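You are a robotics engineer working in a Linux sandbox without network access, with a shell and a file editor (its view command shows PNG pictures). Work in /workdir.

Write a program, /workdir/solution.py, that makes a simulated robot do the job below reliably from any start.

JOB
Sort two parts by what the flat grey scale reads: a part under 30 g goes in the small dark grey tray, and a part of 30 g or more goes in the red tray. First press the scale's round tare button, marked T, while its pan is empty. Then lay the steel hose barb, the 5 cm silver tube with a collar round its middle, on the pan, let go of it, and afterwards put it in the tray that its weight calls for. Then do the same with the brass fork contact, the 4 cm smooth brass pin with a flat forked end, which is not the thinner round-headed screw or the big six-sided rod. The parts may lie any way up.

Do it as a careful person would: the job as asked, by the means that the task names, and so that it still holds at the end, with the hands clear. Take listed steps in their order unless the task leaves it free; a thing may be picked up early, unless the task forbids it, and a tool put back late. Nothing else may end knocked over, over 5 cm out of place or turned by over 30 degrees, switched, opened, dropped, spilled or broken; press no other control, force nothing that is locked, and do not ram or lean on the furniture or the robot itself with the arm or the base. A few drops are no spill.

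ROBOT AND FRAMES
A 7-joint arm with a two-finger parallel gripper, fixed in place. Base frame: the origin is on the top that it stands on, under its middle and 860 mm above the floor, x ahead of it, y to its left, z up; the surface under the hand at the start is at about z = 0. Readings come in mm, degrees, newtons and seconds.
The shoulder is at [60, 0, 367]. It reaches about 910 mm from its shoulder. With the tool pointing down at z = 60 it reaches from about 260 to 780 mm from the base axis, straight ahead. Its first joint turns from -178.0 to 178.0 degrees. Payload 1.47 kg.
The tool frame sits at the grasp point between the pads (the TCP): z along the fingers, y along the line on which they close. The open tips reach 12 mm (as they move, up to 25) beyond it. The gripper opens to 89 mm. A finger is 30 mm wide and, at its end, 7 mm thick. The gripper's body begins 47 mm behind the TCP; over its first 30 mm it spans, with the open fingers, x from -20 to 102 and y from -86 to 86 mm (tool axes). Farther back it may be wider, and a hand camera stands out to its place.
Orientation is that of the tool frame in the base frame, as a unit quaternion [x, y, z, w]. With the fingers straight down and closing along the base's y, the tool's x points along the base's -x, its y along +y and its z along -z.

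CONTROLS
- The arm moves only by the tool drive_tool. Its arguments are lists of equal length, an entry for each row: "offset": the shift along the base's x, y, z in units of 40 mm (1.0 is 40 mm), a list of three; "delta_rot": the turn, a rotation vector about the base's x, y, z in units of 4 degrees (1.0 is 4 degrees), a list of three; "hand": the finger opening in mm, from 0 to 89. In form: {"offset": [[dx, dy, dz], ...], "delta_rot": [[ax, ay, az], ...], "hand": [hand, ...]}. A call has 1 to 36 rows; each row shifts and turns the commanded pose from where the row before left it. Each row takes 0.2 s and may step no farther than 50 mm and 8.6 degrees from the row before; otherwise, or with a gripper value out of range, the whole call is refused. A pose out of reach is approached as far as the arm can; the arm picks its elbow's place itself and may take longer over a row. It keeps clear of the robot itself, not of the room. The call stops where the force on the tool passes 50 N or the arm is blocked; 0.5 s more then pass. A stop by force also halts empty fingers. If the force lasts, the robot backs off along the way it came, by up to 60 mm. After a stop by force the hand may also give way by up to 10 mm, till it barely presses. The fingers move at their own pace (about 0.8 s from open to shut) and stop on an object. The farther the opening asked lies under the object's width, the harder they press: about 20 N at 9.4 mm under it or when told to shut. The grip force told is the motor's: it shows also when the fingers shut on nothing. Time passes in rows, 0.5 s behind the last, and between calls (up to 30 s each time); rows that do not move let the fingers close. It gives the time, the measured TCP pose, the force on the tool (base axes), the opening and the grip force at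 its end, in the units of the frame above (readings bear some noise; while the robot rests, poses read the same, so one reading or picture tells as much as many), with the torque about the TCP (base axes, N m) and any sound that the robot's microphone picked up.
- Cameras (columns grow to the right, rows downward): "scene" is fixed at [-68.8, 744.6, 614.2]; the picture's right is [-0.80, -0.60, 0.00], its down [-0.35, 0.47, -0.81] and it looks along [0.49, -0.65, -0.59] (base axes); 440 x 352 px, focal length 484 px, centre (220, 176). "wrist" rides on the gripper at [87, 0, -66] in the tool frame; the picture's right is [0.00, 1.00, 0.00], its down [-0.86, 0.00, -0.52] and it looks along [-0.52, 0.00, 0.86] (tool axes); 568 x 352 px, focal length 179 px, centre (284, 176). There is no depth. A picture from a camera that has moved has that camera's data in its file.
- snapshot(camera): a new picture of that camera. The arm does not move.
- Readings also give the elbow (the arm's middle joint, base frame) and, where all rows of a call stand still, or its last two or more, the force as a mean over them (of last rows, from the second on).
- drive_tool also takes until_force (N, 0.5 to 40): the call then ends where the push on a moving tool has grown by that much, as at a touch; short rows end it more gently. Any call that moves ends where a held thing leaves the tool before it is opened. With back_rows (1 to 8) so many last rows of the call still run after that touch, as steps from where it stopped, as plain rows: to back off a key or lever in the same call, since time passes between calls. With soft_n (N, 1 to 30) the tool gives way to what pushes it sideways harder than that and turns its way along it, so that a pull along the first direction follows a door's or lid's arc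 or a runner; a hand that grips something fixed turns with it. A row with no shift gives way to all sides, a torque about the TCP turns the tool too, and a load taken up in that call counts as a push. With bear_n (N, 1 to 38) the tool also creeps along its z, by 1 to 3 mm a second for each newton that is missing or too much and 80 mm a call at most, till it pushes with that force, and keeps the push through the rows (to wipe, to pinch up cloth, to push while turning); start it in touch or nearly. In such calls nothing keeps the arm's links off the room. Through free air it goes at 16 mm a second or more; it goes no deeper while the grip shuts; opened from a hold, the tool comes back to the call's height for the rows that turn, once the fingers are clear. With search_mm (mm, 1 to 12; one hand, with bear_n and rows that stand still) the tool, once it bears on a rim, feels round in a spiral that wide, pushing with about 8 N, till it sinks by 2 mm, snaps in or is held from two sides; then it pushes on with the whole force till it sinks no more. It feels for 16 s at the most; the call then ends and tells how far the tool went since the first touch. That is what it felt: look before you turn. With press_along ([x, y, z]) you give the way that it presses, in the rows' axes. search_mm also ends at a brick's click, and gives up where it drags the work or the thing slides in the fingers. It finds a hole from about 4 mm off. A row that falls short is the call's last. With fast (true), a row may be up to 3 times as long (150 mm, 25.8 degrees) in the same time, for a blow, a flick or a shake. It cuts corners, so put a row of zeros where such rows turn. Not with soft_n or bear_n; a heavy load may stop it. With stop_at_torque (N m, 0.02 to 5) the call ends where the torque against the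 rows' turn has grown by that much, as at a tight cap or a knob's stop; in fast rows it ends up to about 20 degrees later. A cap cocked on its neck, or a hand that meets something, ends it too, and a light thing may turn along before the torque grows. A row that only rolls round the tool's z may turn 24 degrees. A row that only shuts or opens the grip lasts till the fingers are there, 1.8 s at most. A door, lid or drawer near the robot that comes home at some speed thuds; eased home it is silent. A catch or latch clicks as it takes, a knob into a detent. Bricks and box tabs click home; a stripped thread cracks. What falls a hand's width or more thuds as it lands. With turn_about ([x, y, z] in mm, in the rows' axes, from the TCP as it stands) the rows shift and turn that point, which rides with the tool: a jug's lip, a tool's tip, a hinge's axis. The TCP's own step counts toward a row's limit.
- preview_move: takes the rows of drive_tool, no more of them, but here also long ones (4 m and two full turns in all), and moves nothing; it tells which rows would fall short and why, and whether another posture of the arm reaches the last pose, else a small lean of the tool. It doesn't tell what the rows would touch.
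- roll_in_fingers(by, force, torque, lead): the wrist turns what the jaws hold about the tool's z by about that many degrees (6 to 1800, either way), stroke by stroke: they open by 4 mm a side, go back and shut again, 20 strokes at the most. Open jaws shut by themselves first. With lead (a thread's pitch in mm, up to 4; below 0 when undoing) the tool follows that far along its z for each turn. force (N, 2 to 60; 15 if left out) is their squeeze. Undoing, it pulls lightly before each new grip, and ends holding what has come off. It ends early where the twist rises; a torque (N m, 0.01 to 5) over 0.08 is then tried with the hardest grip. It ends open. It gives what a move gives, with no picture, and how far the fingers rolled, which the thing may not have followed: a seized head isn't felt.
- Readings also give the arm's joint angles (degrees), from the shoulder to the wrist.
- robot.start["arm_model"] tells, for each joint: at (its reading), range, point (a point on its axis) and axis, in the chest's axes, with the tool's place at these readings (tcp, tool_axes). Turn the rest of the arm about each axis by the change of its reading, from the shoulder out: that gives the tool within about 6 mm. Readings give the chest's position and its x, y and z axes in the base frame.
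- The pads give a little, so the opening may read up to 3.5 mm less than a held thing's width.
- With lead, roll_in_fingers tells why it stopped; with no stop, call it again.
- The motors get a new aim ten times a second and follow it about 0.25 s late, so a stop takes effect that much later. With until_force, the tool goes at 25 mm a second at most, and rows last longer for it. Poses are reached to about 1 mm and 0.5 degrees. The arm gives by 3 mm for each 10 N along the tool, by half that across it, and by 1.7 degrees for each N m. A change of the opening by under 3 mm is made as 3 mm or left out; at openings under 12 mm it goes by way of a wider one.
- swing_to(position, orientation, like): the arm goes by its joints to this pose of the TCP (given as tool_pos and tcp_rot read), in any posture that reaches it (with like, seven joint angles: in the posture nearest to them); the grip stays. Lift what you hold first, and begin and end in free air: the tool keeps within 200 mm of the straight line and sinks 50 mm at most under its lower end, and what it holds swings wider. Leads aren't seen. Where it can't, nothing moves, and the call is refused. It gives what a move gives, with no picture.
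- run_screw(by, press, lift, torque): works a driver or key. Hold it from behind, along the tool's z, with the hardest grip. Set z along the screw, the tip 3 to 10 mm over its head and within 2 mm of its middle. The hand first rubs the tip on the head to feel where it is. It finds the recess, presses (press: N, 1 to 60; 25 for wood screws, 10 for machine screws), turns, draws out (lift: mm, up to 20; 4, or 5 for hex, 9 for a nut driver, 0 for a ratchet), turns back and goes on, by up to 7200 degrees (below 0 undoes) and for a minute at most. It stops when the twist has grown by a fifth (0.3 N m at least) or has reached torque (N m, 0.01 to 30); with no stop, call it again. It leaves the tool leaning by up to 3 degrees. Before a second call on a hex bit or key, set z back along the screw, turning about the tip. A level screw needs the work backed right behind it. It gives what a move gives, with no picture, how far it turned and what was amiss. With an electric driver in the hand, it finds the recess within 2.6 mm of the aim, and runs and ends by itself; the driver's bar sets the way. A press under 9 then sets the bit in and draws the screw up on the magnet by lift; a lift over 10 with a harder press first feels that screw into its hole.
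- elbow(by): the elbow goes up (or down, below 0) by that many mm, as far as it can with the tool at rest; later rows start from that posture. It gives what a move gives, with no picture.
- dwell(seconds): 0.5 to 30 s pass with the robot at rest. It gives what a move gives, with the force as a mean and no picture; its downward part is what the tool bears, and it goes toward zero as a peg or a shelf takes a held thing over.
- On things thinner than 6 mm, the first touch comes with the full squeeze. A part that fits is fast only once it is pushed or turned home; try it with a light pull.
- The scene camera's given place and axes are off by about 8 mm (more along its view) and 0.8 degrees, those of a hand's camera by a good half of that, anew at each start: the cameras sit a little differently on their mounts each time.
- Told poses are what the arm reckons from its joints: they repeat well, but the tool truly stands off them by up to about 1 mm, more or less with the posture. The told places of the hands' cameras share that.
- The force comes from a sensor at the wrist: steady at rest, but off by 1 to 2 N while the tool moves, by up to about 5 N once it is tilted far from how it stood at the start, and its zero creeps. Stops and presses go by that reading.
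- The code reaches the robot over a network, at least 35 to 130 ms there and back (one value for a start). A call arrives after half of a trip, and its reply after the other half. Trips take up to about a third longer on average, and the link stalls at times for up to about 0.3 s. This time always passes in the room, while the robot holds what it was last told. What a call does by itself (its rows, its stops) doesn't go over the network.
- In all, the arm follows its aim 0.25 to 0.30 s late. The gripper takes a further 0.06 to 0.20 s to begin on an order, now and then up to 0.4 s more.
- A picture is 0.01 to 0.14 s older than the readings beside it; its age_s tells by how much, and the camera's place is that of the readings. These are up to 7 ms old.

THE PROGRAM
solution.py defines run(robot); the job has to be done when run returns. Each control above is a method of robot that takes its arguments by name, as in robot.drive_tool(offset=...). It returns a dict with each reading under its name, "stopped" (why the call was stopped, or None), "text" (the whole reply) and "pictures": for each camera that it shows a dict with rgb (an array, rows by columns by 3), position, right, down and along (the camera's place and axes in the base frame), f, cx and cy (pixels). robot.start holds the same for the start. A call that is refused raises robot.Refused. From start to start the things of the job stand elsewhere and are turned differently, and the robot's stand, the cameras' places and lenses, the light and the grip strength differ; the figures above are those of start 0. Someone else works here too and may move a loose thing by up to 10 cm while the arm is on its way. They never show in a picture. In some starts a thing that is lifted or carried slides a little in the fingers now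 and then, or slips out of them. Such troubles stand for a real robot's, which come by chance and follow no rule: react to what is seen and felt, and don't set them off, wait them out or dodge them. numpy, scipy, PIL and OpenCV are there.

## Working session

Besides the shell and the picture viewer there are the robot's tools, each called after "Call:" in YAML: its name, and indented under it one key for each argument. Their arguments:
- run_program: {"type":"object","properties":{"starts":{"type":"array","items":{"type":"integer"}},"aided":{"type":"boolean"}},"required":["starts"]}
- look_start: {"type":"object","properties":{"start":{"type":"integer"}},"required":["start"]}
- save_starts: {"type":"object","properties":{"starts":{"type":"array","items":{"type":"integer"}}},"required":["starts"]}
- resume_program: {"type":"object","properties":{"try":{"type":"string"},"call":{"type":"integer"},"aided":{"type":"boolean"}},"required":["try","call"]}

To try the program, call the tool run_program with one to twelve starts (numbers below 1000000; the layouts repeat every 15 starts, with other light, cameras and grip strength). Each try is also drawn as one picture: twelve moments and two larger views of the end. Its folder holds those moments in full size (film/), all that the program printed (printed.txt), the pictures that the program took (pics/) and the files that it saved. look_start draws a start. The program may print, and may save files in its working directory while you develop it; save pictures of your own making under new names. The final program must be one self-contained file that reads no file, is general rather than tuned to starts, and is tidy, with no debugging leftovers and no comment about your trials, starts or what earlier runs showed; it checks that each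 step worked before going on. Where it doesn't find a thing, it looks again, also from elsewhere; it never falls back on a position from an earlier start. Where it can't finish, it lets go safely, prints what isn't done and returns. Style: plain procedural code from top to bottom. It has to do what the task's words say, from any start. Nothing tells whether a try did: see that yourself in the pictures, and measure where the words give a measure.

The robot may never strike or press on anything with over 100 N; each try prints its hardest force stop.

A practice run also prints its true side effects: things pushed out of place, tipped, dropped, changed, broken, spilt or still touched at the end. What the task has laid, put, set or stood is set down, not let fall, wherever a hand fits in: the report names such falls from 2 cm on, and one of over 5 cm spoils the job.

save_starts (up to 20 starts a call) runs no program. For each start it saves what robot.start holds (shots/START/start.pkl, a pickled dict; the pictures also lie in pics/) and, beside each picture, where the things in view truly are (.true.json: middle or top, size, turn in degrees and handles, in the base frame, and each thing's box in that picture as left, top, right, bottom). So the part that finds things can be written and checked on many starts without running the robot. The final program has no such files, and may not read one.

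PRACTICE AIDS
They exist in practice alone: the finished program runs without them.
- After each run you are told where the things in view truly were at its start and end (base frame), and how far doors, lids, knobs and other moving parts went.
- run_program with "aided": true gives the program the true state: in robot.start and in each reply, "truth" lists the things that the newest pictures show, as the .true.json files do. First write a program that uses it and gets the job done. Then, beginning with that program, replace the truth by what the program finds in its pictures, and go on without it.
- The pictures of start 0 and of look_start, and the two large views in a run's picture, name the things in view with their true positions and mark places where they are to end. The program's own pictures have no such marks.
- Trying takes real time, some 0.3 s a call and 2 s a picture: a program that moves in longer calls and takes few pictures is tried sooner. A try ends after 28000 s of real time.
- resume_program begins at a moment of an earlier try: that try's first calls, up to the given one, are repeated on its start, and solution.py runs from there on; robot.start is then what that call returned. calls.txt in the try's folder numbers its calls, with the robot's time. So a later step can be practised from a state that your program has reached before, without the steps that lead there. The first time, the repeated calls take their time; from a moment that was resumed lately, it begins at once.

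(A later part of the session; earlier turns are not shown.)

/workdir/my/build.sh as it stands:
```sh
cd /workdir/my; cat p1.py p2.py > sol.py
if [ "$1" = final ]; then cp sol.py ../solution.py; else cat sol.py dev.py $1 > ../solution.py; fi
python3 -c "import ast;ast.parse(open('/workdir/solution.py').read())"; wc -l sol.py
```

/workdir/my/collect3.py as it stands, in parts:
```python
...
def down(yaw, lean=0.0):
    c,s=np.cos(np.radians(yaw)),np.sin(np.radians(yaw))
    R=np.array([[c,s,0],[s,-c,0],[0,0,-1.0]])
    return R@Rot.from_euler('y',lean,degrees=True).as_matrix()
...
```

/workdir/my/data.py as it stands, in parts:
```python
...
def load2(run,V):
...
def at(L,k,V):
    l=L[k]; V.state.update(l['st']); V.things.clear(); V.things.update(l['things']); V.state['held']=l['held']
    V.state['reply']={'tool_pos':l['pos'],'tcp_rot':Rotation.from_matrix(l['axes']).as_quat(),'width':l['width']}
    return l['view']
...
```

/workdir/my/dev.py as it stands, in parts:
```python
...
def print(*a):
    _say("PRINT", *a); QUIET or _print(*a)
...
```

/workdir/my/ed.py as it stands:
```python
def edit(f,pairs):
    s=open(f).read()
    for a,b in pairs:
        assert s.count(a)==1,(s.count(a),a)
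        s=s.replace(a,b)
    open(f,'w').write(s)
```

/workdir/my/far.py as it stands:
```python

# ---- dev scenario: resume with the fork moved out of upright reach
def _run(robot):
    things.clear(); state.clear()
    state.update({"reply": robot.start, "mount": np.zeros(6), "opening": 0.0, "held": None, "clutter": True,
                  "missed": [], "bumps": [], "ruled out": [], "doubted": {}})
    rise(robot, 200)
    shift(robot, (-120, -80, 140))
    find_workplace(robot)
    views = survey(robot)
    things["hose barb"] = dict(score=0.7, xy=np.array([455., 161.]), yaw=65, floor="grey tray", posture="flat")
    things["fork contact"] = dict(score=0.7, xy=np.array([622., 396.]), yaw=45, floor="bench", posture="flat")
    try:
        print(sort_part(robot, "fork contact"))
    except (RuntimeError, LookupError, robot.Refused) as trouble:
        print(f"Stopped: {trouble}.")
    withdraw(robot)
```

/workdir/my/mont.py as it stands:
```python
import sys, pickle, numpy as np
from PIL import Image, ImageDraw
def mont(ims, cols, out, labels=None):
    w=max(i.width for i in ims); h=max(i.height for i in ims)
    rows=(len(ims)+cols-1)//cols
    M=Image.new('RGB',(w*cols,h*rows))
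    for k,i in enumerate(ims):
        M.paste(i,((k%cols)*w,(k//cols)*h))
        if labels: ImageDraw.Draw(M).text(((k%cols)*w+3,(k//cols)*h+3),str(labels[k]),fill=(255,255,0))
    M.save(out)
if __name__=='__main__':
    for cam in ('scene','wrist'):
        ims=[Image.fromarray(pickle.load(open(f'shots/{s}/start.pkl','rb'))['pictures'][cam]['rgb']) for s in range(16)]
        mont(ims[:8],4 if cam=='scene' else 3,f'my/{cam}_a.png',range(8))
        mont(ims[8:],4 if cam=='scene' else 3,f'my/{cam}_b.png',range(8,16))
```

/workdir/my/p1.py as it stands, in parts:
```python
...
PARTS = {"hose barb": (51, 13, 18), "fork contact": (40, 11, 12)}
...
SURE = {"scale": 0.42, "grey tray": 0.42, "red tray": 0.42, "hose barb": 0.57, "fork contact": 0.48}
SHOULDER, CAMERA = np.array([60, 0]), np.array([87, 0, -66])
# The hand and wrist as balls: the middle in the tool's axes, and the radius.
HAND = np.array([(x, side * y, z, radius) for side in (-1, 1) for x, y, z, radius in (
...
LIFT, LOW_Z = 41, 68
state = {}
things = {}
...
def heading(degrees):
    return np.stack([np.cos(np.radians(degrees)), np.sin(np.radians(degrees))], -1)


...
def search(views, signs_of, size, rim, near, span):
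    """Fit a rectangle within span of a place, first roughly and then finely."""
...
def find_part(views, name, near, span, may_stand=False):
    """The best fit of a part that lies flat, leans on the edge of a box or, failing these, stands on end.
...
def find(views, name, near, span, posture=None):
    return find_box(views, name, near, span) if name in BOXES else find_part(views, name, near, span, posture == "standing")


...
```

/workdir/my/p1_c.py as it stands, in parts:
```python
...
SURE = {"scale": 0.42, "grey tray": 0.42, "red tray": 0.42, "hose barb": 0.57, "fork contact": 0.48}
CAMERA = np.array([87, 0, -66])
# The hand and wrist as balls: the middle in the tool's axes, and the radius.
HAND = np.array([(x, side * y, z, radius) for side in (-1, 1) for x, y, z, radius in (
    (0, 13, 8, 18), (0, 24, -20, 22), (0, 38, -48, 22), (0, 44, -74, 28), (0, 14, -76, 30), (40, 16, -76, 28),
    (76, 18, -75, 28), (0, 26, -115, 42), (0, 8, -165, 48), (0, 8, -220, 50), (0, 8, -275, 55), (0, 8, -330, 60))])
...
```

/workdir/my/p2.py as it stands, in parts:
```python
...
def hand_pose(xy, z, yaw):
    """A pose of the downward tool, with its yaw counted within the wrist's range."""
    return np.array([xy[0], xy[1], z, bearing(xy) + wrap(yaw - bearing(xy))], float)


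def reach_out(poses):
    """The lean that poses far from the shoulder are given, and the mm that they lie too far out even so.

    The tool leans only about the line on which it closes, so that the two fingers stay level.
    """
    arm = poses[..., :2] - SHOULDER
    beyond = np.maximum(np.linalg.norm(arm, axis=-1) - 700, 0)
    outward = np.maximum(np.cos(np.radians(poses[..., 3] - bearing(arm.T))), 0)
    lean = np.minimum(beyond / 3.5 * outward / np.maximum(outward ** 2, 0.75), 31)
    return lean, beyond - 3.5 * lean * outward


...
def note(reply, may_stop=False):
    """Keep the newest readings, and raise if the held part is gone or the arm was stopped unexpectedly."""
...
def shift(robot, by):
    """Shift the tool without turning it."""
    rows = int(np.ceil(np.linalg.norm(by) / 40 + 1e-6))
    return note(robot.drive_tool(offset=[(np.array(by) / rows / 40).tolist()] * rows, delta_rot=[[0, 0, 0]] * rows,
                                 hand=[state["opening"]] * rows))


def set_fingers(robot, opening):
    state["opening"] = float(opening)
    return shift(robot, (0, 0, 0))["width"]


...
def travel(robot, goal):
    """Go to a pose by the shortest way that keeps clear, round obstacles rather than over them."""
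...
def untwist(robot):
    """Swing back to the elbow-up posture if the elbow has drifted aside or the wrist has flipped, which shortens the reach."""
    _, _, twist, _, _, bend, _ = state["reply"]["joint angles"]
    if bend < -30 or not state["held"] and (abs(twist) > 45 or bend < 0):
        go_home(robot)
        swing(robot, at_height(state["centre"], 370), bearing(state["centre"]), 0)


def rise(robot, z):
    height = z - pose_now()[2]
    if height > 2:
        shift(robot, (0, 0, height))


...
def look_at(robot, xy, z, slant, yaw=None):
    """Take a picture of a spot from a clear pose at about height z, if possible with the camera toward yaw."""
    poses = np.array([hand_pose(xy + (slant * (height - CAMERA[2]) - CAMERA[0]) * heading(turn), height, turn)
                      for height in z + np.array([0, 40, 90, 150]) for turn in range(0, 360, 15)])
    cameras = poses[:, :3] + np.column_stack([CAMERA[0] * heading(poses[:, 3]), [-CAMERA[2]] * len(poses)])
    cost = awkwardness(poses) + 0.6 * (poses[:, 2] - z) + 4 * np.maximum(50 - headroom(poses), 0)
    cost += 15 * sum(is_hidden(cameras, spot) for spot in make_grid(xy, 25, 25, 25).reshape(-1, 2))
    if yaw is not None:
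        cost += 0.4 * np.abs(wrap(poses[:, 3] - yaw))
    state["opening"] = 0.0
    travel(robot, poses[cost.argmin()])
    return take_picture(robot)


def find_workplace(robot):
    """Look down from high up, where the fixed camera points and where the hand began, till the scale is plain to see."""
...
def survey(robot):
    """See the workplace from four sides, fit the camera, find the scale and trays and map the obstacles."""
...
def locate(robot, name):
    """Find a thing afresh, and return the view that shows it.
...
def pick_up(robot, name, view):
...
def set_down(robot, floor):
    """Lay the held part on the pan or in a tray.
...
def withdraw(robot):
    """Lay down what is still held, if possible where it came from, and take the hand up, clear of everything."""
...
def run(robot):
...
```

Call:
resume_program:
  try: "036_start173"
  call: 122
  aided: true

```text
start 173: the program crashed; ended at 178 s after 2 calls; force stops 0; side effects: none; picture: runs/038_start173/film.png
truly, at the start (base frame, mm): parts scale tare button middle [346.0, 482.0, 19.0], slid to -0.0 (shut 0.0, open 2.0); steel hose barb middle [357.0, 286.0, 9.0], turned -135.0 degrees; parts scale pan top [458.0, 447.0, 18.0], turned -135.0 degrees; count tray top [454.0, 161.0, 4.0], turned 66.0 degrees; brass fork contact middle [622.0, 396.0, 6.0], turned -135.0 degrees; reject tray top [618.0, 229.0, 4.0], turned 148.0 degrees; vice jaw middle [183.0, 382.0, 70.0], slid to 0.0 (shut 0.0, open 80.0); vice screw bar middle [131.0, 435.0, 46.0], turned to 0.0 degrees (shut 0.0, open 200.0); parts scale middle [445.0, 460.0, 9.0], turned -135.0 degrees; grey counting tray middle [454.0, 161.0, 9.0], turned 66.0 degrees; heat dial of the dryer middle [462.0,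 37.0, 155.0], turned to -90.0 degrees (shut -90.0, open 90.0); power switch of the dryer middle [567.0, 133.0, 150.0], turned to 9.0 degrees (shut 9.0, open -9.0)
truly, at the end (base frame, mm): parts scale tare button middle [346.0, 482.0, 19.0], slid to -0.0 (shut 0.0, open 2.0); steel hose barb middle [455.0, 161.0, 13.0], turned -115.0 degrees; parts scale pan top [458.0, 447.0, 18.0], turned -135.0 degrees; count tray top [454.0, 161.0, 4.0], turned 66.0 degrees; reject tray top [618.0, 229.0, 4.0], turned 148.0 degrees; power switch of the dryer middle [567.0, 133.0, 150.0], turned to 9.0 degrees (shut 9.0, open -9.0); heat dial of the dryer middle [462.0, 37.0, 155.0], turned to -90.0 degrees (shut -90.0, open 90.0); threaded nickel sleeve middle [582.0, 228.0, 12.0], turned 168.0 degrees; red tray for rejects middle [618.0, 229.0, 11.0], turned 148.0 degrees; parts scale middle [445.0, 460.0, 9.0], turned -135.0 degrees; grey counting tray middle [454.0, 161.0, 9.0], turned 66.0 degrees; start key of the dryer middle [422.0, -19.0, 152.0], slid to -0.0 (shut 0.0, open 2.0); drawer of the parts dryer middle [515.0, 30.0, 59.0], slid to 0.0 (shut 0.0, open 160.0); pen middle [719.0, 377.0, 5.0], turned -131.0 degrees; parts dryer middle [576.0, -31.0, 103.0], turned -135.0 degrees; vice jaw middle [183.0, 382.0, 70.0], slid to 0.0 (shut 0.0, open 80.0)
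truly, parts that move: parts scale tare button slides from 0 (shut) to 2 (open) mm: -0 at the start, -0 to -0 on the way, -0 at the end; vice jaw slides from 0 (shut) to 80 (open) mm: 0 at the start, 0 to 0 on the way, 0 at the end; vice screw bar turns from 0 (shut) to 200 (open) degrees: 0 at the start, 0 to 0 on the way, 0 at the end; heat dial of the dryer turns from -90 (shut) to 90 (open) degrees: -90 at the start, -90 to -90 on the way, -90 at the end; power switch of the dryer turns from 9 (shut) to -9 (open) degrees: 9 at the start, 9 to 9 on the way, 9 at the end; drawer of the parts dryer slides from 0 (shut) to 160 (open) mm: 0 at the start, 0 to 0 on the way, 0 at the end; start key of the dryer slides from 0 (shut) to 2 (open) mm: -0 at the start, -0 to -0 on the way, -0 at the end
time 177.7 pictures 0
Traceback (most recent call last):
  File "solution.py", line 1036, in run
    _run(robot)
    ~~~~^^^^^^^
  File "solution.py", line 1049, in _run
    find_workplace(robot)
    ~~~~~~~~~~~~~~^^^^^^^
  File "solution.py", line 658, in find_workplace
    scene = robot.start["pictures"]["scene"]
            ~~~~~~~~~~~~~~~~~~~~~~~^^^^^^^^^
KeyError: 'scene'
```

```bash
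cd /workdir/my && python3 - <<'E'
from ed import edit
edit('far.py',[("    rise(robot, 200)\n",'    robot.start["pictures"] = robot.snapshot(camera="scene")["pictures"]\n    rise(robot, 200)\n')])
E
sh build.sh far.py
```

```text
982 sol.py
```

Call:
resume_program:
  try: "036_start173"
  call: 122
  aided: true

```text
start 173: the program ran to its end; ended at 383 s after 152 calls; force stops 0; side effects: none; picture: runs/039_start173/film.png
truly, at the start (base frame, mm): parts scale tare button middle [346.0, 482.0, 19.0], slid to -0.0 (shut 0.0, open 2.0); steel hose barb middle [357.0, 286.0, 9.0], turned -135.0 degrees; parts scale pan top [458.0, 447.0, 18.0], turned -135.0 degrees; count tray top [454.0, 161.0, 4.0], turned 66.0 degrees; brass fork contact middle [622.0, 396.0, 6.0], turned -135.0 degrees; reject tray top [618.0, 229.0, 4.0], turned 148.0 degrees; vice jaw middle [183.0, 382.0, 70.0], slid to 0.0 (shut 0.0, open 80.0); vice screw bar middle [131.0, 435.0, 46.0], turned to 0.0 degrees (shut 0.0, open 200.0); parts scale middle [445.0, 460.0, 9.0], turned -135.0 degrees; grey counting tray middle [454.0, 161.0, 9.0], turned 66.0 degrees; heat dial of the dryer middle [462.0, 37.0, 155.0], turned to -90.0 degrees (shut -90.0, open 90.0); power switch of the dryer middle [567.0, 133.0, 150.0], turned to 9.0 degrees (shut 9.0, open -9.0)
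truly, at the end (base frame, mm): parts scale tare button middle [346.0, 482.0, 19.0], slid to -0.0 (shut 0.0, open 2.0); steel hose barb middle [455.0, 161.0, 13.0], turned -115.0 degrees; parts scale pan top [458.0, 447.0, 18.0], turned -135.0 degrees; count tray top [454.0, 161.0, 4.0], turned 66.0 degrees; brass fork contact middle [631.0, 223.0, 11.0], turned -32.0 degrees; reject tray top [618.0, 229.0, 4.0], turned 148.0 degrees; power switch of the dryer middle [567.0, 133.0, 150.0], turned to 9.0 degrees (shut 9.0, open -9.0); heat dial of the dryer middle [462.0, 37.0, 155.0], turned to -90.0 degrees (shut -90.0, open 90.0); vice jaw middle [183.0, 382.0, 70.0], slid to 0.0 (shut 0.0, open 80.0); parts scale middle [445.0, 460.0, 9.0], turned -135.0 degrees; grey counting tray middle [454.0, 161.0, 9.0], turned 66.0 degrees; threaded nickel sleeve middle [582.0, 228.0, 12.0], turned 168.0 degrees; start key of the dryer middle [422.0, -19.0, 152.0], slid to -0.0 (shut 0.0, open 2.0); red tray for rejects middle [618.0, 229.0, 11.0], turned 148.0 degrees; drawer of the parts dryer middle [515.0, 30.0, 59.0], slid to 0.0 (shut 0.0, open 160.0); vice screw bar middle [131.0, 435.0, 46.0], turned to 0.0 degrees (shut 0.0, open 200.0)
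truly, parts that move: parts scale tare button slides from 0 (shut) to 2 (open) mm: -0 at the start, -0 to -0 on the way, -0 at the end; vice jaw slides from 0 (shut) to 80 (open) mm: 0 at the start, 0 to 0 on the way, 0 at the end; vice screw bar turns from 0 (shut) to 200 (open) degrees: 0 at the start, 0 to 0 on the way, 0 at the end; heat dial of the dryer turns from -90 (shut) to 90 (open) degrees: -90 at the start, -90 to -90 on the way, -90 at the end; power switch of the dryer turns from 9 (shut) to -9 (open) degrees: 9 at the start, 9 to 9 on the way, 9 at the end; drawer of the parts dryer slides from 0 (shut) to 160 (open) mm: 0 at the start, 0 to 0 on the way, 0 at the end; start key of the dryer slides from 0 (shut) to 2 (open) mm: -0 at the start, -0 to -0 on the way, -0 at the end; ram of the tester slides from 0 (shut) to 76 (open) mm: -0 at the start, -0 to -0 on the way, -0 at the end
Trying again: the fork contact slipped out of the fingers.
The fork contact weighs 36 g.
Trying again: the fork contact slipped out of the fingers.
red tray
time 383.1 pictures 34
```

```bash
cd /workdir && python3 my/tr.py '039*' | cut -c1-600 | tail -42
```

```text
#0 TRUE hose (455.0, 161.0, 13.0, -115.0, 97)
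 TRUE fork (690.0, 460.0, 6.0, 137.0, 90)
 FIND_BOX scale 0.78 449.4 466.4 135 
 FIND_BOX red tray 0.85 624.4 236.4 148 
 #1 #2 #3 #4 #5 #6 #7 #8 #9 #10 #11 #12 FIND_BOX scale 0.80 446.6 459.4 315 
 FIND_BOX grey tray 0.81 458.3 161.1 66 
 FIND_BOX red tray 0.84 621.6 227.8 149 
 >327,251,130,38; >588,362,130,45; #13 FIND_PART fork contact 0.24 692. 319. 120 bench 
 >612,359,130,75; #14 FIND_PART fork contact 0.65 691. 459. 42 bench 
 >613,360,180,75; >585,421,180,75; >697,482,180,75 c-10 g8; #15 FIND_PART fork contact 0.30 742. 556. 53 bench 
 >583,428,179,75 c-12 g8; >609,374,179,60; #16 FIND_PART fork contact 0.76 693. 460. 45 bench 
 PLAN_GRIP fork contact 693. 460. 30. 45. open 34 w 12 cost 49 
 >609,374,86,60; >693,460,86,45 c27; #17 FIND_PART fork contact 0.77 692. 459. 44 bench 
 >693,460,30,45 c27 g4 =z30.0 F-0.6; (z31.4 w12.3 F-0.2) >693,460,72,45; >459,447,72,45 STOP; PRINT Trying again: the fork contact slipped out of the fingers.
 >567,453,130,45; >533,420,130,45; #18 TRUE fork (610.0, 441.0, 6.0, -15.0, 90)
 FIND_PART fork contact 0.70 611.9 439.4 76 bench 
 >593,406,130,60; #19 FIND_PART fork contact 0.71 611.9 438.4 71 bench 
 >593,406,190,60; >429,428,190,60 c29; #20 FIND_BOX scale 0.75 446.6 459.4 315 
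 >588,397,190,60; >588,397,130,60; #21 FIND_PART fork contact 0.69 611.9 438.4 73 bench 
 PLAN_GRIP fork contact 612. 438. 27. 73. open 25 w 12 cost 12 sq 
 >612,438,130,73; >612,438,82,73; #22 FIND_PART fork contact 0.71 610.9 438.4 71 bench 
 >612,438,27,73 g4 =z26.5 F0.1; (z26.8 w13.3 F0.4) >612,438,68,73; >459,447,68,45; #23 FIND_BOX scale 0.70 450. 459.4 314 
 >459,447,53,45 g4; >459,447,41,45 g2 =z47.1 F0.8 STOP; >459,447,41,45 g3 =z46.4 F-0.2 STOP; (z46.9 w25.6 F0.0) >459,447,88,45; >459,446,130,45; >426,413,130,45; #24 TRUE fork (461.0, 448.0, 24.0, 46.0, 90)
 FIND_PART fork contact 0.60 464.6 446.4 46 scale 
 >435,471,130,135; >435,471,110,135; #25 READ_DISPLAY 36 
 >391,515,111,135; #26 READ_DISPLAY 36 
 PRINT The fork contact weighs 36 g.
 PLAN_GRIP fork contact 465. 446. 45. 46. open 34 w 12 cost 5 sq 
 >465,446,111,46; >465,446,100,46; #27 FIND_PART fork contact 0.66 464.6 447.4 44 scale 
 >465,446,44,46 g4 =z44.5 F0.2; (z44.7 w13.3 F0.2) >465,446,68,46; >564,243,68,-15 STOP; PRINT Trying again: the fork contact slipped out of the fingers.
 >467,441,130,44; >433,407,130,45; #28 TRUE fork (453.0, 454.0, 25.0, -57.0, 89)
 FIND_PART fork contact 0.50 459.6 454.4 37 scale 
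 >492,435,130,150; #29 FIND_PART fork contact 0.81 455.6 453.4 34 scale 
 PLAN_GRIP fork contact 456. 453. 45. 34. open 34 w 12 cost 7 sq 
 >456,453,130,34; >456,453,100,34; #30 FIND_PART fork contact 0.58 457.6 454.4 30 scale 
 >456,453,44,34 g4 =z44.4 F0.3; (z44.4 w12.0 F0.5) >456,453,67,34; >564,243,68,-15; #31 FIND_BOX red tray 0.86 620. 227.8 148 
 PLAN_PLACE red tray 632.2 224.8 30.4 58. 
 >548,283,68,21; >632,225,68,58; #32 FIND_BOX red tray 0.70 618.3 226.1 148 
 >632,225,38,58 g4 =z38.1 F0.2; >632,225,27,58 g2 =z30.8 F0.6 STOP; (z30.8 w24.1 F0.3) >632,225,87,58; >632,224,130,58; >591,249,130,14 c25; >591,249,130,-30 c25; #33 TRUE fork (631.0, 223.0, 11.0, -32.0, 89)
 FIND_PART fork contact 0.75 631. 222.8 59 red tray 
 PRINT red tray
 >397,304,130,38; >397,304,300,38;
```

```bash
cd /workdir/my && python3 - <<'E'
from ed import edit
edit('p1.py',[
("SHOULDER, CAMERA = np.array([60, 0]), np.array([87, 0, -66])\n","CAMERA = np.array([87, 0, -66])\n# The arm's first axis, and how far from it the tool can still point straight down.\nSHOULDER, UPRIGHT_REACH = np.array([60, 0]), 700\n"),
])
edit('p2.py',[
("axis=-1) - 700, 0)","axis=-1) - UPRIGHT_REACH, 0)"),
('''if possible with the camera toward yaw."""
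''','''if possible with the camera toward yaw."""
    if np.linalg.norm(xy - SHOULDER) > UPRIGHT_REACH:
        slant = min(slant, 0.2)
'''),
])
E
cat > far2.py <<'E'

# ---- dev scenario: lay the fork far out at several angles and fetch it back
CASES = [(780, 36, 0), (775, 38, 25), (775, 40, -40), (770, 37, 60), (775, 38, 90), (740, 42, -70), (730, 38, 45), (785, 36, -15)]
def _lay_far(robot, d, az, alpha):
    xy = SHOULDER + d * heading(az)
    near = SHOULDER + 660 * heading(az)
    travel(robot, hand_pose(near, 90, az + alpha))
    lean = (d - 690) / 3.5
    turn = np.array([*heading(az - 90), 0]) * lean
    n = 8
    note(robot.drive_tool(offset=[[*((xy - near) / n / 40), 0]] * n, delta_rot=[(turn / n / 4).tolist()] * n, hand=[0] * n))
    note(robot.drive_tool(offset=[[0, 0, -0.05]] * 36, delta_rot=[[0, 0, 0]] * 36, hand=[0] * 36, until_force=2), True)
    state["held"] = None
    set_fingers(robot, 20)
    shift(robot, (0, 0, 60))
    note(robot.drive_tool(offset=[[*((near - xy) / n / 40), 0]] * n, delta_rot=[(-turn / n / 4).tolist()] * n, hand=[20] * n))
    things["fork contact"] = dict(score=0, xy=xy, yaw=az + alpha, floor="bench", posture="flat")

def _to_pan_and_grip(robot, name):
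    for k in range(8):
        try:
            rise(robot, LOW_Z); untwist(robot)
            if not state["held"]:
                view = locate(robot, name)
                on_pan = things[name]["floor"] == "scale"
                pick_up(robot, name, view)
                if on_pan: return k
            set_down(robot, "scale")
        except RuntimeError as trouble:
            print(f"  again: {trouble}")
    raise LookupError("too many")

def _run(robot):
    things.clear(); state.clear()
    state.update({"reply": robot.start, "mount": np.zeros(6), "opening": 0.0, "held": None, "clutter": True,
                  "missed": [], "bumps": [], "ruled out": [], "doubted": {}})
    robot.start["pictures"] = robot.snapshot(camera="scene")["pictures"]
    rise(robot, 340)
    find_workplace(robot)
    views = survey(robot)
    for name in PARTS:
        things[name] = find_part(views, name, state["centre"], 350)
    try:
        _to_pan_and_grip(robot, "fork contact")
        for case in CASES:
            print("CASE", case)
            try:
                _lay_far(robot, *case)
            except RuntimeError as trouble:
                print("laying:", trouble)
            print("rounds", _to_pan_and_grip(robot, "fork contact"))
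    except (RuntimeError, LookupError, robot.Refused) as trouble:
        print(f"Stopped: {trouble}.")
    withdraw(robot)
E
sh build.sh far2.py
```

```text
986 sol.py
```

Call:
resume_program:
  try: "036_start168"
  call: 166
  aided: true

```text
start 168: the program ran to its end; ended at 897 s after 430 calls; force stops 0; side effects: none; picture: runs/040_start168/film.png
truly, at the start (base frame, mm): parts scale tare button middle [346.0, 482.0, 19.0], slid to -0.0 (shut 0.0, open 2.0); steel hose barb middle [357.0, 286.0, 9.0], turned -135.0 degrees; parts scale pan top [458.0, 447.0, 18.0], turned -135.0 degrees; count tray top [618.0, 205.0, 4.0], turned 135.0 degrees; brass fork contact middle [622.0, 396.0, 6.0], turned -135.0 degrees; reject tray top [429.0, 197.0, 4.0], turned -24.0 degrees; vice jaw middle [183.0, 382.0, 70.0], slid to 0.0 (shut 0.0, open 80.0); vice screw bar middle [131.0, 435.0, 46.0], turned to 0.0 degrees (shut 0.0, open 200.0); parts scale middle [445.0, 460.0, 9.0], turned -135.0 degrees; red tray for rejects middle [429.0, 197.0, 11.0], turned -24.0 degrees; threaded nickel sleeve middle [465.0, 203.0, 12.0], turned -4.0 degrees; heat dial of the dryer middle [462.0, 37.0, 155.0], turned to -90.0 degrees (shut -90.0, open 90.0); start key of the dryer middle [422.0, -19.0, 152.0], slid to -0.0 (shut 0.0, open 2.0)
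truly, at the end (base frame, mm): parts scale tare button middle [346.0, 482.0, 19.0], slid to -0.0 (shut 0.0, open 2.0); steel hose barb middle [615.0, 212.0, 13.0], turned -138.0 degrees; parts scale pan top [458.0, 447.0, 18.0], turned -135.0 degrees; count tray top [618.0, 205.0, 4.0], turned 135.0 degrees; brass fork contact middle [454.0, 434.0, 24.0], turned -135.0 degrees; reject tray top [429.0, 197.0, 4.0], turned -24.0 degrees; power switch of the dryer middle [567.0, 133.0, 150.0], turned to 9.0 degrees (shut 9.0, open -9.0); vice jaw middle [183.0, 382.0, 70.0], slid to 0.0 (shut 0.0, open 80.0); red tray for rejects middle [429.0, 197.0, 11.0], turned -24.0 degrees; threaded nickel sleeve middle [465.0, 203.0, 12.0], turned -4.0 degrees; parts scale middle [445.0, 460.0, 9.0], turned -135.0 degrees; heat dial of the dryer middle [462.0, 37.0, 155.0], turned to -90.0 degrees (shut -90.0, open 90.0); vice screw bar middle [131.0, 435.0, 46.0], turned to 0.0 degrees (shut 0.0, open 200.0); start key of the dryer middle [422.0, -19.0, 152.0], slid to -0.0 (shut 0.0, open 2.0); grey counting tray middle [618.0, 205.0, 9.0], turned 135.0 degrees; drawer of the parts dryer middle [515.0, 30.0, 59.0], slid to 0.0 (shut 0.0, open 160.0)
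truly, parts that move: parts scale tare button slides from 0 (shut) to 2 (open) mm: -0 at the start, -0 to 1.4 on the way, -0 at the end; vice jaw slides from 0 (shut) to 80 (open) mm: 0 at the start, 0 to 0 on the way, 0 at the end; vice screw bar turns from 0 (shut) to 200 (open) degrees: 0 at the start, 0 to 0 on the way, 0 at the end; heat dial of the dryer turns from -90 (shut) to 90 (open) degrees: -90 at the start, -90 to -90 on the way, -90 at the end; start key of the dryer slides from 0 (shut) to 2 (open) mm: -0 at the start, -0 to -0 on the way, -0 at the end; drawer of the parts dryer slides from 0 (shut) to 160 (open) mm: 0 at the start, 0 to 0 on the way, 0 at the end; ram of the tester slides from 0 (shut) to 76 (open) mm: -0 at the start, -0 to -0 on the way, -0 at the end; power switch of the dryer turns from 9 (shut) to -9 (open) degrees: 9 at the start, 9 to 9 on the way, 9 at the end
CASE (780, 36, 0)
rounds 1
CASE (775, 38, 25)
rounds 1
CASE (775, 40, -40)
rounds 1
CASE (770, 37, 60)
rounds 1
CASE (775, 38, 90)
rounds 1
CASE (740, 42, -70)
rounds 1
CASE (730, 38, 45)
rounds 1
CASE (785, 36, -15)
rounds 1
time 896.8 pictures 71
```

```bash
cd /workdir && cat > my/tr4.py <<'E'
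import sys,re,glob,subprocess
out=subprocess.run(['python3','/workdir/my/tr.py',sys.argv[1]],capture_output=True,text=True).stdout
on=False
for l in out.splitlines():
    if 'CASE' in l: on=True; print(l[l.find('CASE'):]); continue
    if on and re.search(r'FIND_PART .* scale',l): on=False
    if on:
        l=re.sub(r'FIND_PART fork contact','F',l); l=re.sub(r'PLAN_GRIP fork contact','GRIP',l); print(l[:330])
E
python3 my/tr4.py '040*'
```

```text
CASE (780, 36, 0)
 >465,444,90,45; >594,388,90,36; (z32.7 w13.3 F0.3] STOP stopped in row 31: the force on the tool changed by as much as was asked; the commanded pose now lies on the row's line, as far along as the tool got ) (z32.6 w19.5 F-0.1) >594,389,130,36; >650,435,130,30 c26; #18 TRUE fork (699.0, 465.0, 6.0, -145.0, 90)
 F 0.75 702. 464.5 35 bench 
 >661,441,131,30 c22; #19 F 0.77 702. 464.5 35 bench 
 GRIP 702. 464. 31. 35. open 34 w 12 cost 53 
 >661,441,86,30 c22; >702,464,86,35 c21; #20 F 0.74 702. 463.5 37 bench 
 >702,464,31,35 c21 g4 =z30.1 F-0.1; (z30.1 w12.4 F0.0) >702,464,71,35 c26; >651,454,71,35 c26; >460,445,71,45; #21 FIND_BOX scale 0.72 449.1 459. 314 
 >460,445,56,45 g4; >460,445,41,45 g2 =z52.5 F0.1 STOP; >460,445,41,45 g3 =z52.5 F0.4 STOP; >460,445,91,45; >460,444,130,45; >426,411,130,45; #22 TRUE fork (452.0, 437.0, 24.0, -44.0, 90)
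CASE (775, 38, 25)
 >457,436,90,48; >580,406,90,63; (z32.4 w13.3 F0.2] STOP stopped in row 32: the force on the tool changed by as much as was asked; the commanded pose now lies on the row's line, as far along as the tool got ) (z32.2 w19.5 F-0.2) >580,406,130,63; >629,453,130,30; #24 TRUE fork (679.0, 482.0, 6.0, -118.0, 90)
 F 0.73 680.7 481.1 60 bench 
 >647,447,130,45 c25; #25 F 0.73 681.7 481.1 60 bench 
 GRIP 682. 481. 31. 60. open 34 w 12 cost 54 
 >647,447,86,45 c25; >682,481,86,60 c25; #26 F 0.78 680.7 481.1 63 bench 
 >682,481,31,60 c25 g4 =z30.2 F-0.4; (z30.0 w12.4 F-0.1) >682,481,71,60; >460,445,71,45; #27 FIND_BOX scale 0.72 449.1 459. 314 
 >460,445,56,45 g4; >460,445,41,45 g2 =z53.5 F0.4 STOP; >460,445,41,45 g3 =z52.0 F-0.6 STOP; >460,445,91,45; >461,444,130,45; >426,411,130,45; #28 TRUE fork (452.0, 439.0, 24.0, 136.0, 90)
CASE (775, 40, -40)
 >457,438,90,48; >566,424,90,0; (z31.6 w13.3 F0.4] STOP stopped in row 32: the force on the tool changed by as much as was asked; the commanded pose now lies on the row's line, as far along as the tool got ) (z31.5 w19.5 F0.0) >6,2,4,2,1,2,2,-1; >612,474,130,30; #30 TRUE fork (659.0, 505.0, 6.0, -90.0, 90)
 F 0.82 661.7 504.2 0 bench 
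 >628,470,130,45 c28; #31 F 0.83 662.7 504.2 0 bench 
 GRIP 663. 504. 30. 72. open 64 w 42 cost 139 
 >628,471,85,45 c27; >663,504,85,72 c27; #32 F 0.79 661.7 504.2 0 bench 
 >663,504,30,72 c27 g4 =z29.6 F-0.2; (z29.9 w41.5 F-0.1) >663,504,71,72 c29; >460,445,71,45; #33 FIND_BOX scale 0.67 452.5 462.4 314 
 >460,445,56,45 g4; >460,445,40,45 g2 =z48.5 F0.2 STOP; (z48.3 w53.3 F-0.2) >460,445,91,45; >460,445,130,45; >426,411,130,45; #34 TRUE fork (452.0, 436.0, 24.0, 62.0, 90)
CASE (770, 37, 60)
 >455,434,90,151; >587,397,90,97; (z29.6 w13.6 F0.4] STOP stopped in row 32: the force on the tool changed by as much as was asked; the commanded pose now lies on the row's line, as far along as the tool got ) (z30.6 w19.2 F2.1) >587,397,130,97; >634,440,130,30; #37 TRUE fork (684.0, 472.0, 6.0, -170.0, 90)
 F 0.75 685.9 470.4 101 bench 
 >645,446,130,30 c26; #38 F 0.75 686.9 470.4 96 bench 
 GRIP 687. 470. 30. 6. open 62 w 40 cost 116 
 >645,447,85,30 c26; >687,470,85,6 c25; #39 F 0.50 686.9 466.4 90 bench 
 >687,470,30,6 c26 g4 =z30.4 F0.0; (z30.7 w40.3 F0.0) >687,470,72,6; >460,445,72,45; #40 FIND_BOX scale 0.68 452.5 460.7 314 
 >460,445,57,45 g4; >460,445,40,45 g2 =z45.7 F0.3 STOP; (z45.6 w52.4 F0.0) >460,445,92,45; >460,444,130,45; >426,411,130,45; #41 TRUE fork (448.0, 435.0, 24.0, 47.0, 90)
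CASE (775, 38, 90)
 >452,433,90,136; >580,406,90,128; (z27.3 w13.6 F0.3] STOP stopped in row 34: the force on the tool changed by as much as was asked; the commanded pose now lies on the row's line, as far along as the tool got ) (z28.2 w19.2 F1.8) >581,407,130,128; >629,453,130,30; #44 TRUE fork (679.0, 489.0, 6.0, 41.0, 90)
 F 0.81 682.7 487.1 132 bench 
 >649,453,130,45 c24; #45 F 0.80 682.7 487.1 130 bench 
 GRIP 683. 487. 30. 40. open 62 w 40 cost 112 
 >649,453,85,45 c24; >683,487,85,40 c24; #46 F 0.79 681.7 487.1 132 bench 
 >683,487,30,40 c24 g4 =z29.8 F0.0; (z30.4 w40.0 F1.3) >683,487,71,40 c28; >460,445,71,45 c29; #47 FIND_BOX scale 0.67 452.5 460.7 314 
 >460,445,56,45 g4; >460,445,40,45 g2 =z47.3 F0.2 STOP; (z47.2 w52.1 F-0.2) >460,445,91,45; >460,445,130,45; >426,411,130,45; #48 TRUE fork (448.0, 434.0, 24.0, 134.0, 90)
CASE (740, 42, -70)
 >452,432,90,134; >550,442,90,-28; (z27.9 w13.3 F0.4] STOP stopped in row 33: the force on the tool changed by as much as was asked; the commanded pose now lies on the row's line, as far along as the tool got ) (z28.6 w19.2 F1.8) >550,441,130,-28; >568,471,130,30; #51 TRUE fork (617.0, 500.0, 6.0, 62.0, 90)
 F 0.82 618.9 498.2 150 bench 
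 >585,464,130,45; #52 F 0.84 618.9 498.2 151 bench 
 GRIP 619. 498. 29. 61. open 62 w 40 cost 90 
 >619,498,130,61 c25; >619,498,84,61 c25; #53 F 0.74 617.9 498.2 150 bench 
 >619,498,29,61 g4 =z27.9 F0.0; (z28.0 w40.0 F0.0) >619,498,69,61; >460,445,69,45; #54 FIND_BOX scale 0.65 452.5 460.7 314 
 >460,445,54,45 g4; >460,445,40,45 g2 =z46.2 F0.2 STOP; (z46.1 w52.1 F0.0) >460,445,89,45; >460,445,130,45; >426,411,130,45; #55 TRUE fork (454.0, 438.0, 24.0, 45.0, 90)
CASE (730, 38, 45)
 >456,439,90,137; >580,406,90,83; (z27.9 w13.3 F0.3] STOP stopped in row 33: the force on the tool changed by as much as was asked; the commanded pose now lies on the row's line, as far along as the tool got ) (z28.7 w19.2 F1.1) >580,406,130,83; >594,426,130,30; #58 TRUE fork (638.0, 452.0, 6.0, 173.0, 90)
 F 0.68 642.2 449.4 87 bench 
 >608,416,131,45; #59 F 0.68 642.2 450.4 86 bench 
 GRIP 642. 450. 28. 8. open 64 w 42 cost 98 
 >642,450,131,8 c26; >642,450,83,8 c26; #60 F 0.60 642.2 447.4 86 bench 
 >642,450,28,8 g4 =z28.1 F0.0; (z28.3 w41.5 F0.0) >642,450,69,8; >460,445,69,45; #61 FIND_BOX scale 0.66 452.5 460.7 314 
 >460,445,54,45 g4; >460,445,40,45 g2 =z45.7 F-0.2 STOP; (z45.7 w53.3 F-0.2) >460,445,89,45; >460,445,130,45; >426,411,130,45; #62 TRUE fork (453.0, 439.0, 24.0, -59.0, 90)
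CASE (785, 36, -15)
 >454,438,90,123; >594,388,90,21; (z31.6 w13.3 F0.2] STOP stopped in row 32: the force on the tool changed by as much as was asked; the commanded pose now lies on the row's line, as far along as the tool got ) (z31.4 w19.5 F-0.1) >594,390,130,21; >654,438,130,30 c25; #65 TRUE fork (706.0, 471.0, 6.0, -67.0, 90)
 F 0.78 710.1 470.4 26 bench 
 >669,446,130,30 c19 g8; #66 F 0.78 710.1 470.4 25 bench 
 GRIP 710. 470. 31. 25. open 34 w 12 cost 60 
 >668,447,86,30 c19 g8; >689,458,86,25 c26; >710,470,86,25 c18 g8; #67 F 0.82 708.1 470.4 24 bench 
 >710,470,31,25 c18 g4 =z30.5 F0.1; (z30.5 w12.4 F0.2) >710,470,72,25 c23; >655,458,71,25 c23; >460,445,71,45; #68 FIND_BOX scale 0.72 449.1 459. 314 
 >460,445,56,45 g4; >460,445,41,45 g2 =z52.4 F0.5 STOP; >460,445,41,45 g3 =z52.3 F0.7 STOP; >460,445,92,45; >459,444,130,45; >426,411,130,45; #69 TRUE fork (450.0, 436.0, 24.0, 136.0, 90)
```

```bash
cd /workdir && python3 - <<'E'
import glob,re,numpy as np
for f in sorted(glob.glob('runs/0[1-3]*/trace.txt')):
    L=open(f).read().splitlines()
    if any('CASE' in l or 'DROP' in l for l in L): continue
    last={}; pend=None
    for i,l in enumerate(L):
        m=re.search(r"FIND_(?:PART|BOX) \['([a-z ]+)'\] (\d\.\d+) \[\s*([-\d.]+)\s+([-\d.]+)\s*\] (-?\d+) ?(.*)\(",l)
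        if m and float(m[2])>0.55:
            p=np.array([float(m[3]),float(m[4])])
            if pend and pend[0]==m[1]:
                d=p-pend[1][0]
                if np.linalg.norm(d)>10: print(f.split('/')[1],m[1],pend[1][0].round(),'->',p.round(),'dist %.0f dir %.0f turn %.0f'%(np.linalg.norm(d),np.degrees(np.arctan2(d[1],d[0])),(float(m[5])-pend[1][1]+90)%180-90),m[6])
                pend=None
            if not pend: last[m[1]]=(p,float(m[5])) if m[1] not in last or np.linalg.norm(p-last[m[1]][0])<12 or 'doesn' not in L[min(i+1,len(L)-1)] else last[m[1]]
        m=re.search(r"again: the (?:fingers did not close on the )?([a-z ]+?)(?: doesn't show|\.$)",l)
        if m and m[1] in last: pend=(m[1],last[m[1]])
E
```

```text
012_start1 hose barb [322. 250.] -> [240. 194.] dist 99 dir -146 turn -19 bench 
012_start2 fork contact [587. 360.] -> [660. 410.] dist 88 dir 34 turn 1 bench 
013_start53 hose barb [358. 287.] -> [279. 231.] dist 97 dir -145 turn -32 bench 
014_start56 fork contact [588. 360.] -> [524. 328.] dist 72 dir -153 turn -11 bench 
014_start59 hose barb [325. 321.] -> [355. 385.] dist 71 dir 65 turn -2 bench 
018_start61 hose barb [320. 250.] -> [293. 299.] dist 56 dir 119 turn -4 bench 
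019_start67 fork contact [553. 326.] -> [640. 336.] dist 88 dir 7 turn 10 bench 
019_start68 fork contact [623. 395.] -> [569. 406.] dist 55 dir 168 turn -15 bench 
019_start72 hose barb [284. 213.] -> [299. 138.] dist 76 dir -79 turn -7 bench 
023_start102 fork contact [557. 328.] -> [620. 370.] dist 76 dir 34 turn -3 bench 
023_start104 hose barb [323. 322.] -> [266. 259.] dist 85 dir -132 turn -17 bench 
023_start111 hose barb [285. 213.] -> [236. 161.] dist 71 dir -133 turn -3 bench 
024_start104 fork contact [589. 431.] -> [659. 419.] dist 71 dir -10 turn 16 bench 
024_start107 fork contact [589. 361.] -> [533. 338.] dist 61 dir -158 turn -3 bench 
026_start123 fork contact [624. 395.] -> [632. 325.] dist 70 dir -83 turn 7 bench 
031_start145 hose barb [286. 214.] -> [331. 257.] dist 62 dir 44 turn 9 bench 
031_start148 hose barb [322. 252.] -> [375. 302.] dist 73 dir 43 turn 4 bench 
031_start152 hose barb [323. 250.] -> [251. 203.] dist 86 dir -147 turn -28 bench 
033_start162 hose barb [287. 214.] -> [229. 150.] dist 86 dir -132 turn 13 bench 
```

```bash
cd /workdir && sed -n 1,60p my/t46.py | cut -c1-220; sed -n 1,50p my/data.py | cut -c1-200; ls runs/*/log2.pkl | wc -l; nproc
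```

```text
from data import *; import sol as V; from replay import views_of
V.state['mount']=np.zeros(6); W=views_of('032_start158',V); print(len(W))
V.state.update({"held":None,"clutter":True,"ruled out":[]})
v=W[0]; wood=v["rgb"][V.is_wood(v["rgb"])&v["shown"]]
V.state["grey"]=np.median(V.tint(wood),0)-(0.59,0.05); V.state["light"]=np.percentile(V.lightness(wood),75)
S=[W[k] for k in (1,4,7,10)]; c=np.array([408.,289.])
for _ in range(2): V.calibrate(S,c)
for n in V.BOXES: V.things[n]=V.find_box(S,n,c,400)
V.map_obstacles(np.concatenate([V.edge_points(W[k],W[k+1:k+3]) for k in (1,4,7,10)]),S); V.map_clutter(S)
pickle.dump((W,V.state,V.things),open('r158.pkl','wb'))
ims=[];lab=[]
p=np.array([290.,306.])
for k in range(22,len(W)):
    v=W[k]; f=V.find_part([v],'hose barb',p,30)
    print(k,v['place'].round(),'%.2f'%f['score'],f['xy'].round(),f['yaw'],f['posture'],end=' | ')
    if k in (23,24,25,26,27,28,29,32,35,38,41,42,43,44,45,46):
        g=V.make_grid(p,70,70,0.7); rgb,seen=V.top_view(v,g,8); rgb=rgb.copy()
        cl=V.is_cluttered(g); edge=cl^V.ndimage.binary_erosion(cl); rgb[edge]=(0,255,0)
        ims.append(im(rgb[::-1])); lab.append(k)
mont(ims,6,'v.png',lab)
import pickle,glob,sys,time,numpy as np
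sys.path.insert(0,'/workdir/my')
from scipy.spatial.transform import Rotation
from PIL import Image
from mont import mont
np.set_printoptions(precision=2,suppress=True,linewidth=170)
RUNS=sorted(glob.glob('/workdir/runs/00[5-9]_start*'))
NAMES={'scale':'parts scale','grey tray':'grey counting tray','red tray':'red tray for rejects','hose barb':'steel hose barb','fork contact':'brass fork contact'}
def load(run,V):
    L=[l for l in pickle.load(open(run+'/log.pkl','rb')) ]; T={}
    V.state['mount']=np.zeros(6); V.state['heights']=np.zeros((256,256))
    for l in L:
        for t in l.get('truth') or []: T[t['name']]=t
        l['T']=dict(T)
        if l['pic']['f']<300: l['view']=V.make_view(l['pic'],np.array(l['pos']),Rotation.from_quat(l['rot']).as_matrix(),l['width'],l['tag'].startswith(('held','over')))
    return [l for l in L if 'view' in l]
def im(a,s=1):
    i=Image.fromarray(np.clip(a,0,255).astype('u1')); return i.resize((int(i.width*s),int(i.height*s)),Image.BICUBIC) if s!=1 else i
def load2(run,V):
    L,O=pickle.load(open(sorted(glob.glob('/workdir/runs/'+run+'/log2.pkl'))[-1],'rb'))
    for l in L:
        V.state.update(l['st']); l['view']=V.make_view(l['pic'],l['pos'],l['axes'],l['width'],l['held'])
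    if O is not None:
        V.state['obstacles']=V.cKDTree(O); H=np.zeros((256,256)); np.maximum.at(H,tuple((O[:,:2]/8).round().astype(int).T+128),O[:,2]); V.state['heights']=V.ndimage.maximum_filter(H,3)
    V.state.update({'ruled out':[],'missed':[],'bumps':[]})
    if hasattr(V,'map_clutter') and len(L)>13:
        at(L,13,V); V.state['clutter']=True; V.map_clutter([L[j]['view'] for j in (1,4,7,10)])
    return L
def at(L,k,V):
    l=L[k]; V.state.update(l['st']); V.things.clear(); V.things.update(l['things']); V.state['held']=l['held']
    V.state['reply']={'tool_pos':l['pos'],'tcp_rot':Rotation.from_matrix(l['axes']).as_quat(),'width':l['width']}
    return l['view']
def obsmap(V,S,tree,cell=1.6):
    import cv2,warnings; warnings.simplefilter('ignore')
    g=V.make_grid((450,250),450,450,cell); sh=[V.top_view(v,g,0) for v in S]
    base=np.nanmedian(np.array([np.where(s[...,None],r,np.nan) for r,s in sh]),0); I=np.ascontiguousarray(np.nan_to_num(base).astype('u1'))
    top={}
    for x,y,z in tree.data.tolist(): top[x,y]=max(z,top.get((x,y),0))
    for (x,y),z in top.items():
        c=cv2.applyColorMap(np.uint8([[min(255,z*0.57)]]),cv2.COLORMAP_JET)[0,0][::-1].tolist()
        cv2.circle(I,(int(x/cell),int((y+200)/cell)),1,c,-1)
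    return im(I)
95
2
```

```bash
cd /workdir/my && cat > t50.py <<'E'
from data import *; import sol as V
runs=sorted(glob.glob('/workdir/runs/02[346]_*/log2.pkl')+glob.glob('/workdir/runs/031_*/log2.pkl'))[int(sys.argv[1])::2]
for f in runs:
    run=f.split('/')[3]
    try: L=load2(run,V)
    except Exception as e: continue
    if len(L)<20 or 'fork contact' not in L[13]['things']: continue
    at(L,13,V); S=[L[j]['view'] for j in (1,4,7,10)]
    fork=V.things['fork contact']; V.state['ruled out']=[fork['xy']]
    tray=fork['xy']+np.array([135,150])
    a=V.find_part(S,'fork contact',tray,110)
    best=(0,)
    for k in range(13,len(L)):
        v=L[k]['view']
        if np.linalg.norm(v['place'][:2]-tray)<170:
            at(L,k,V); V.state['ruled out']=[L[k]['things']['fork contact']['xy']]
            b=V.find_part([v],'fork contact',tray,70)
            if b['score']>best[0]: best=(round(float(b['score']),2),k,b['xy'].round())
    print(run,'fork %.2f'%fork['score'],fork['xy'].round(),'| survey far %.2f'%a['score'],a['xy'].round(),'| close',best,flush=True)
E
(python3 t50.py 0 > o0.txt 2>&1 & python3 t50.py 1 > o1.txt 2>&1; wait); cat o0.txt o1.txt | sort
```

```text
023_start100 fork 0.68 [553. 328.] | survey far 0.19 [654. 468.] | close (0,)
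023_start101 fork 0.66 [589. 362.] | survey far 0.18 [741. 431.] | close (0,)
023_start102 fork 0.66 [555. 326.] | survey far 0.14 [709. 396.] | close (0.05, 29, array([662., 476.]))
023_start103 fork 0.68 [589. 360.] | survey far 0.27 [742. 429.] | close (0,)
023_start104 fork 0.68 [591. 432.] | survey far 0.22 [683. 564.] | close (0,)
023_start105 fork 0.70 [590. 363.] | survey far 0.16 [683. 494.] | close (0,)
023_start111 fork 0.69 [554. 326.] | survey far 0.32 [674. 488.] | close (0,)
023_start96 fork 0.63 [555. 326.] | survey far 0.22 [646. 450.] | close (0,)
024_start104 fork 0.73 [590. 432.] | survey far 0.15 [746. 500.] | close (0.01, 37, array([699., 529.]))
024_start106 fork 0.65 [588. 363.] | survey far 0.31 [682. 497.] | close (0,)
024_start107 fork 0.69 [590. 362.] | survey far 0.22 [740. 431.] | close (0,)
024_start108 fork 0.70 [623. 396.] | survey far 0.19 [714. 527.] | close (0,)
024_start109 fork 0.67 [587. 362.] | survey far 0.16 [682. 496.] | close (0,)
024_start110 fork 0.63 [590. 360.] | survey far 0.24 [680. 490.] | close (0,)
024_start126 fork 0.63 [553. 328.] | survey far 0.19 [751. 440.] | close (0,)
024_start96 fork 0.57 [554. 325.] | survey far 0.31 [648. 457.] | close (0,)
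026_start116 fork 0.70 [588. 361.] | survey far 0.26 [682. 495.] | close (0,)
026_start119 fork 0.71 [586. 432.] | survey far 0.11 [675. 560.] | close (0,)
026_start120 fork 0.67 [589. 361.] | survey far 0.20 [740. 429.] | close (0,)
026_start121 fork 0.62 [587. 361.] | survey far 0.19 [678. 490.] | close (0,)
026_start122 fork 0.63 [587. 359.] | survey far 0.30 [690. 502.] | close (0,)
026_start123 fork 0.59 [625. 398.] | survey far 0.22 [783. 465.] | close (0,)
031_start140 fork 0.68 [588. 361.] | survey far 0.24 [680. 492.] | close (0,)
031_start142 fork 0.61 [555. 326.] | survey far 0.25 [648. 459.] | close (0,)
031_start143 fork 0.68 [625. 397.] | survey far 0.27 [726. 539.] | close (0,)
031_start144 fork 0.60 [551. 326.] | survey far 0.11 [706. 396.] | close (0,)
031_start145 fork 0.64 [554. 327.] | survey far 0.17 [699. 397.] | close (0,)
031_start146 fork 0.65 [595. 362.] | survey far 0.23 [717. 529.] | close (0,)
031_start147 fork 0.56 [554. 326.] | survey far 0.20 [647. 443.] | close (0,)
031_start148 fork 0.54 [586. 364.] | survey far 0.19 [678. 495.] | close (0,)
031_start149 fork 0.68 [587. 432.] | survey far 0.16 [676. 560.] | close (0,)
031_start150 fork 0.65 [589. 364.] | survey far 0.22 [713. 530.] | close (0,)
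031_start151 fork 0.64 [590. 361.] | survey far 0.26 [696. 508.] | close (0,)
031_start152 fork 0.57 [589. 360.] | survey far 0.16 [709. 525.] | close (0,)
```

```bash
cd /workdir && sh my/build.sh final && cp solution.py my/final_d.py && diff my/final_c.py solution.py; awk 'length>135' solution.py | wc -l
```

```text
986 sol.py
35a36,37
> # The arm's first axis, and how far from it the tool can still point straight down.
> SHOULDER, UPRIGHT_REACH = np.array([60, 0]), 700
478a481,492
> def reach_out(poses):
>     """The lean that poses far from the shoulder are given, and the mm that they lie too far out even so.
> 
>     The tool leans only about the line on which it closes, so that the two fingers stay level.
>     """
>     arm = poses[..., :2] - SHOULDER
>     beyond = np.maximum(np.linalg.norm(arm, axis=-1) - UPRIGHT_REACH, 0)
>     outward = np.maximum(np.cos(np.radians(poses[..., 3] - bearing(arm.T))), 0)
>     lean = np.minimum(beyond / 3.5 * outward / np.maximum(outward ** 2, 0.75), 31)
>     return lean, beyond - 3.5 * lean * outward
> 
> 
503,505c517,520
<     start = pose_now()
<     rows = int(np.clip(np.ceil(max(np.linalg.norm((goal - start)[:3]) / step, abs(goal[3] - start[3]) / 7.5)), 1, 36))
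<     axes = [tool_now()[1]] + [tool_axes(yaw) for yaw in np.linspace(start[3], goal[3], rows + 1)[1:]]
---
>     start, axes = pose_now(), [tool_now()[1]]
>     first, last = np.array([(start[3], np.degrees(np.arcsin(axes[0][2, 0]))), (goal[3], reach_out(goal)[0])])
>     rows = int(np.clip(np.ceil(max(np.linalg.norm((goal - start)[:3]) / step, np.linalg.norm(last - first) / 7.5)), 1, 36))
>     axes += [tool_axes(yaw, lean) for yaw, lean in np.linspace(first, last, rows + 1)[1:]]
539a555,556
>     lean, too_far = reach_out(poses)
>     forth, down = heading(lean) @ HAND[:, [0, 2]].T, heading(lean + 90) @ HAND[:, [0, 2]].T
541c558
<     balls = np.dstack([poses[:, None, :2] + HAND[:, :1] * ahead + HAND[:, 1:2] * across, poses[:, None, 2] - HAND[:, 2]])
---
>     balls = np.dstack([poses[:, None, :2] + forth[..., None] * ahead + HAND[:, 1:2] * across, poses[:, None, 2] - down])
545,546c562
<     radius = np.hypot(poses[:, 0], poses[:, 1])
<     return np.minimum(np.min([gap, headroom(poses), radius - 245, 795 - radius], 0), 40)
---
>     return np.min([gap, headroom(poses), np.hypot(poses[:, 0], poses[:, 1]) - 245, 40 - 3 * too_far], 0)
550c566
<     """A cost for poses that come near obstacles, wind up the wrist or need a long turn."""
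---
>     """A cost for poses that come near obstacles, wind up the wrist, lean or need a long turn."""
554c570
<             + 0.06 * np.abs(poses[:, 3] - pose_now()[3]))
---
>             + 2 * reach_out(poses)[0] + 0.06 * np.abs(poses[:, 3] - pose_now()[3]))
629a646,647
>     if np.linalg.norm(xy - SHOULDER) > UPRIGHT_REACH:
>         slant = min(slant, 0.2)
823c841,843
<                 pose = hand_pose(part["xy"] + along * heading(yaw), FLOORS[part["floor"]] + tip_reach(width) + 1.8, yaw)
---
>                 pose = hand_pose(part["xy"] + along * heading(yaw), FLOORS[part["floor"]] + 1.8, yaw)
>                 lean = reach_out(pose)[0]
>                 pose[2] += heading(lean) @ (tip_reach(width), 15)
831c851
<                                   "width": width, "opening": width + spare, "square": not (turn or along or leaning)})
---
>                                   "width": width, "opening": width + spare, "square": not (turn or along or leaning or lean > 5)})
0
```

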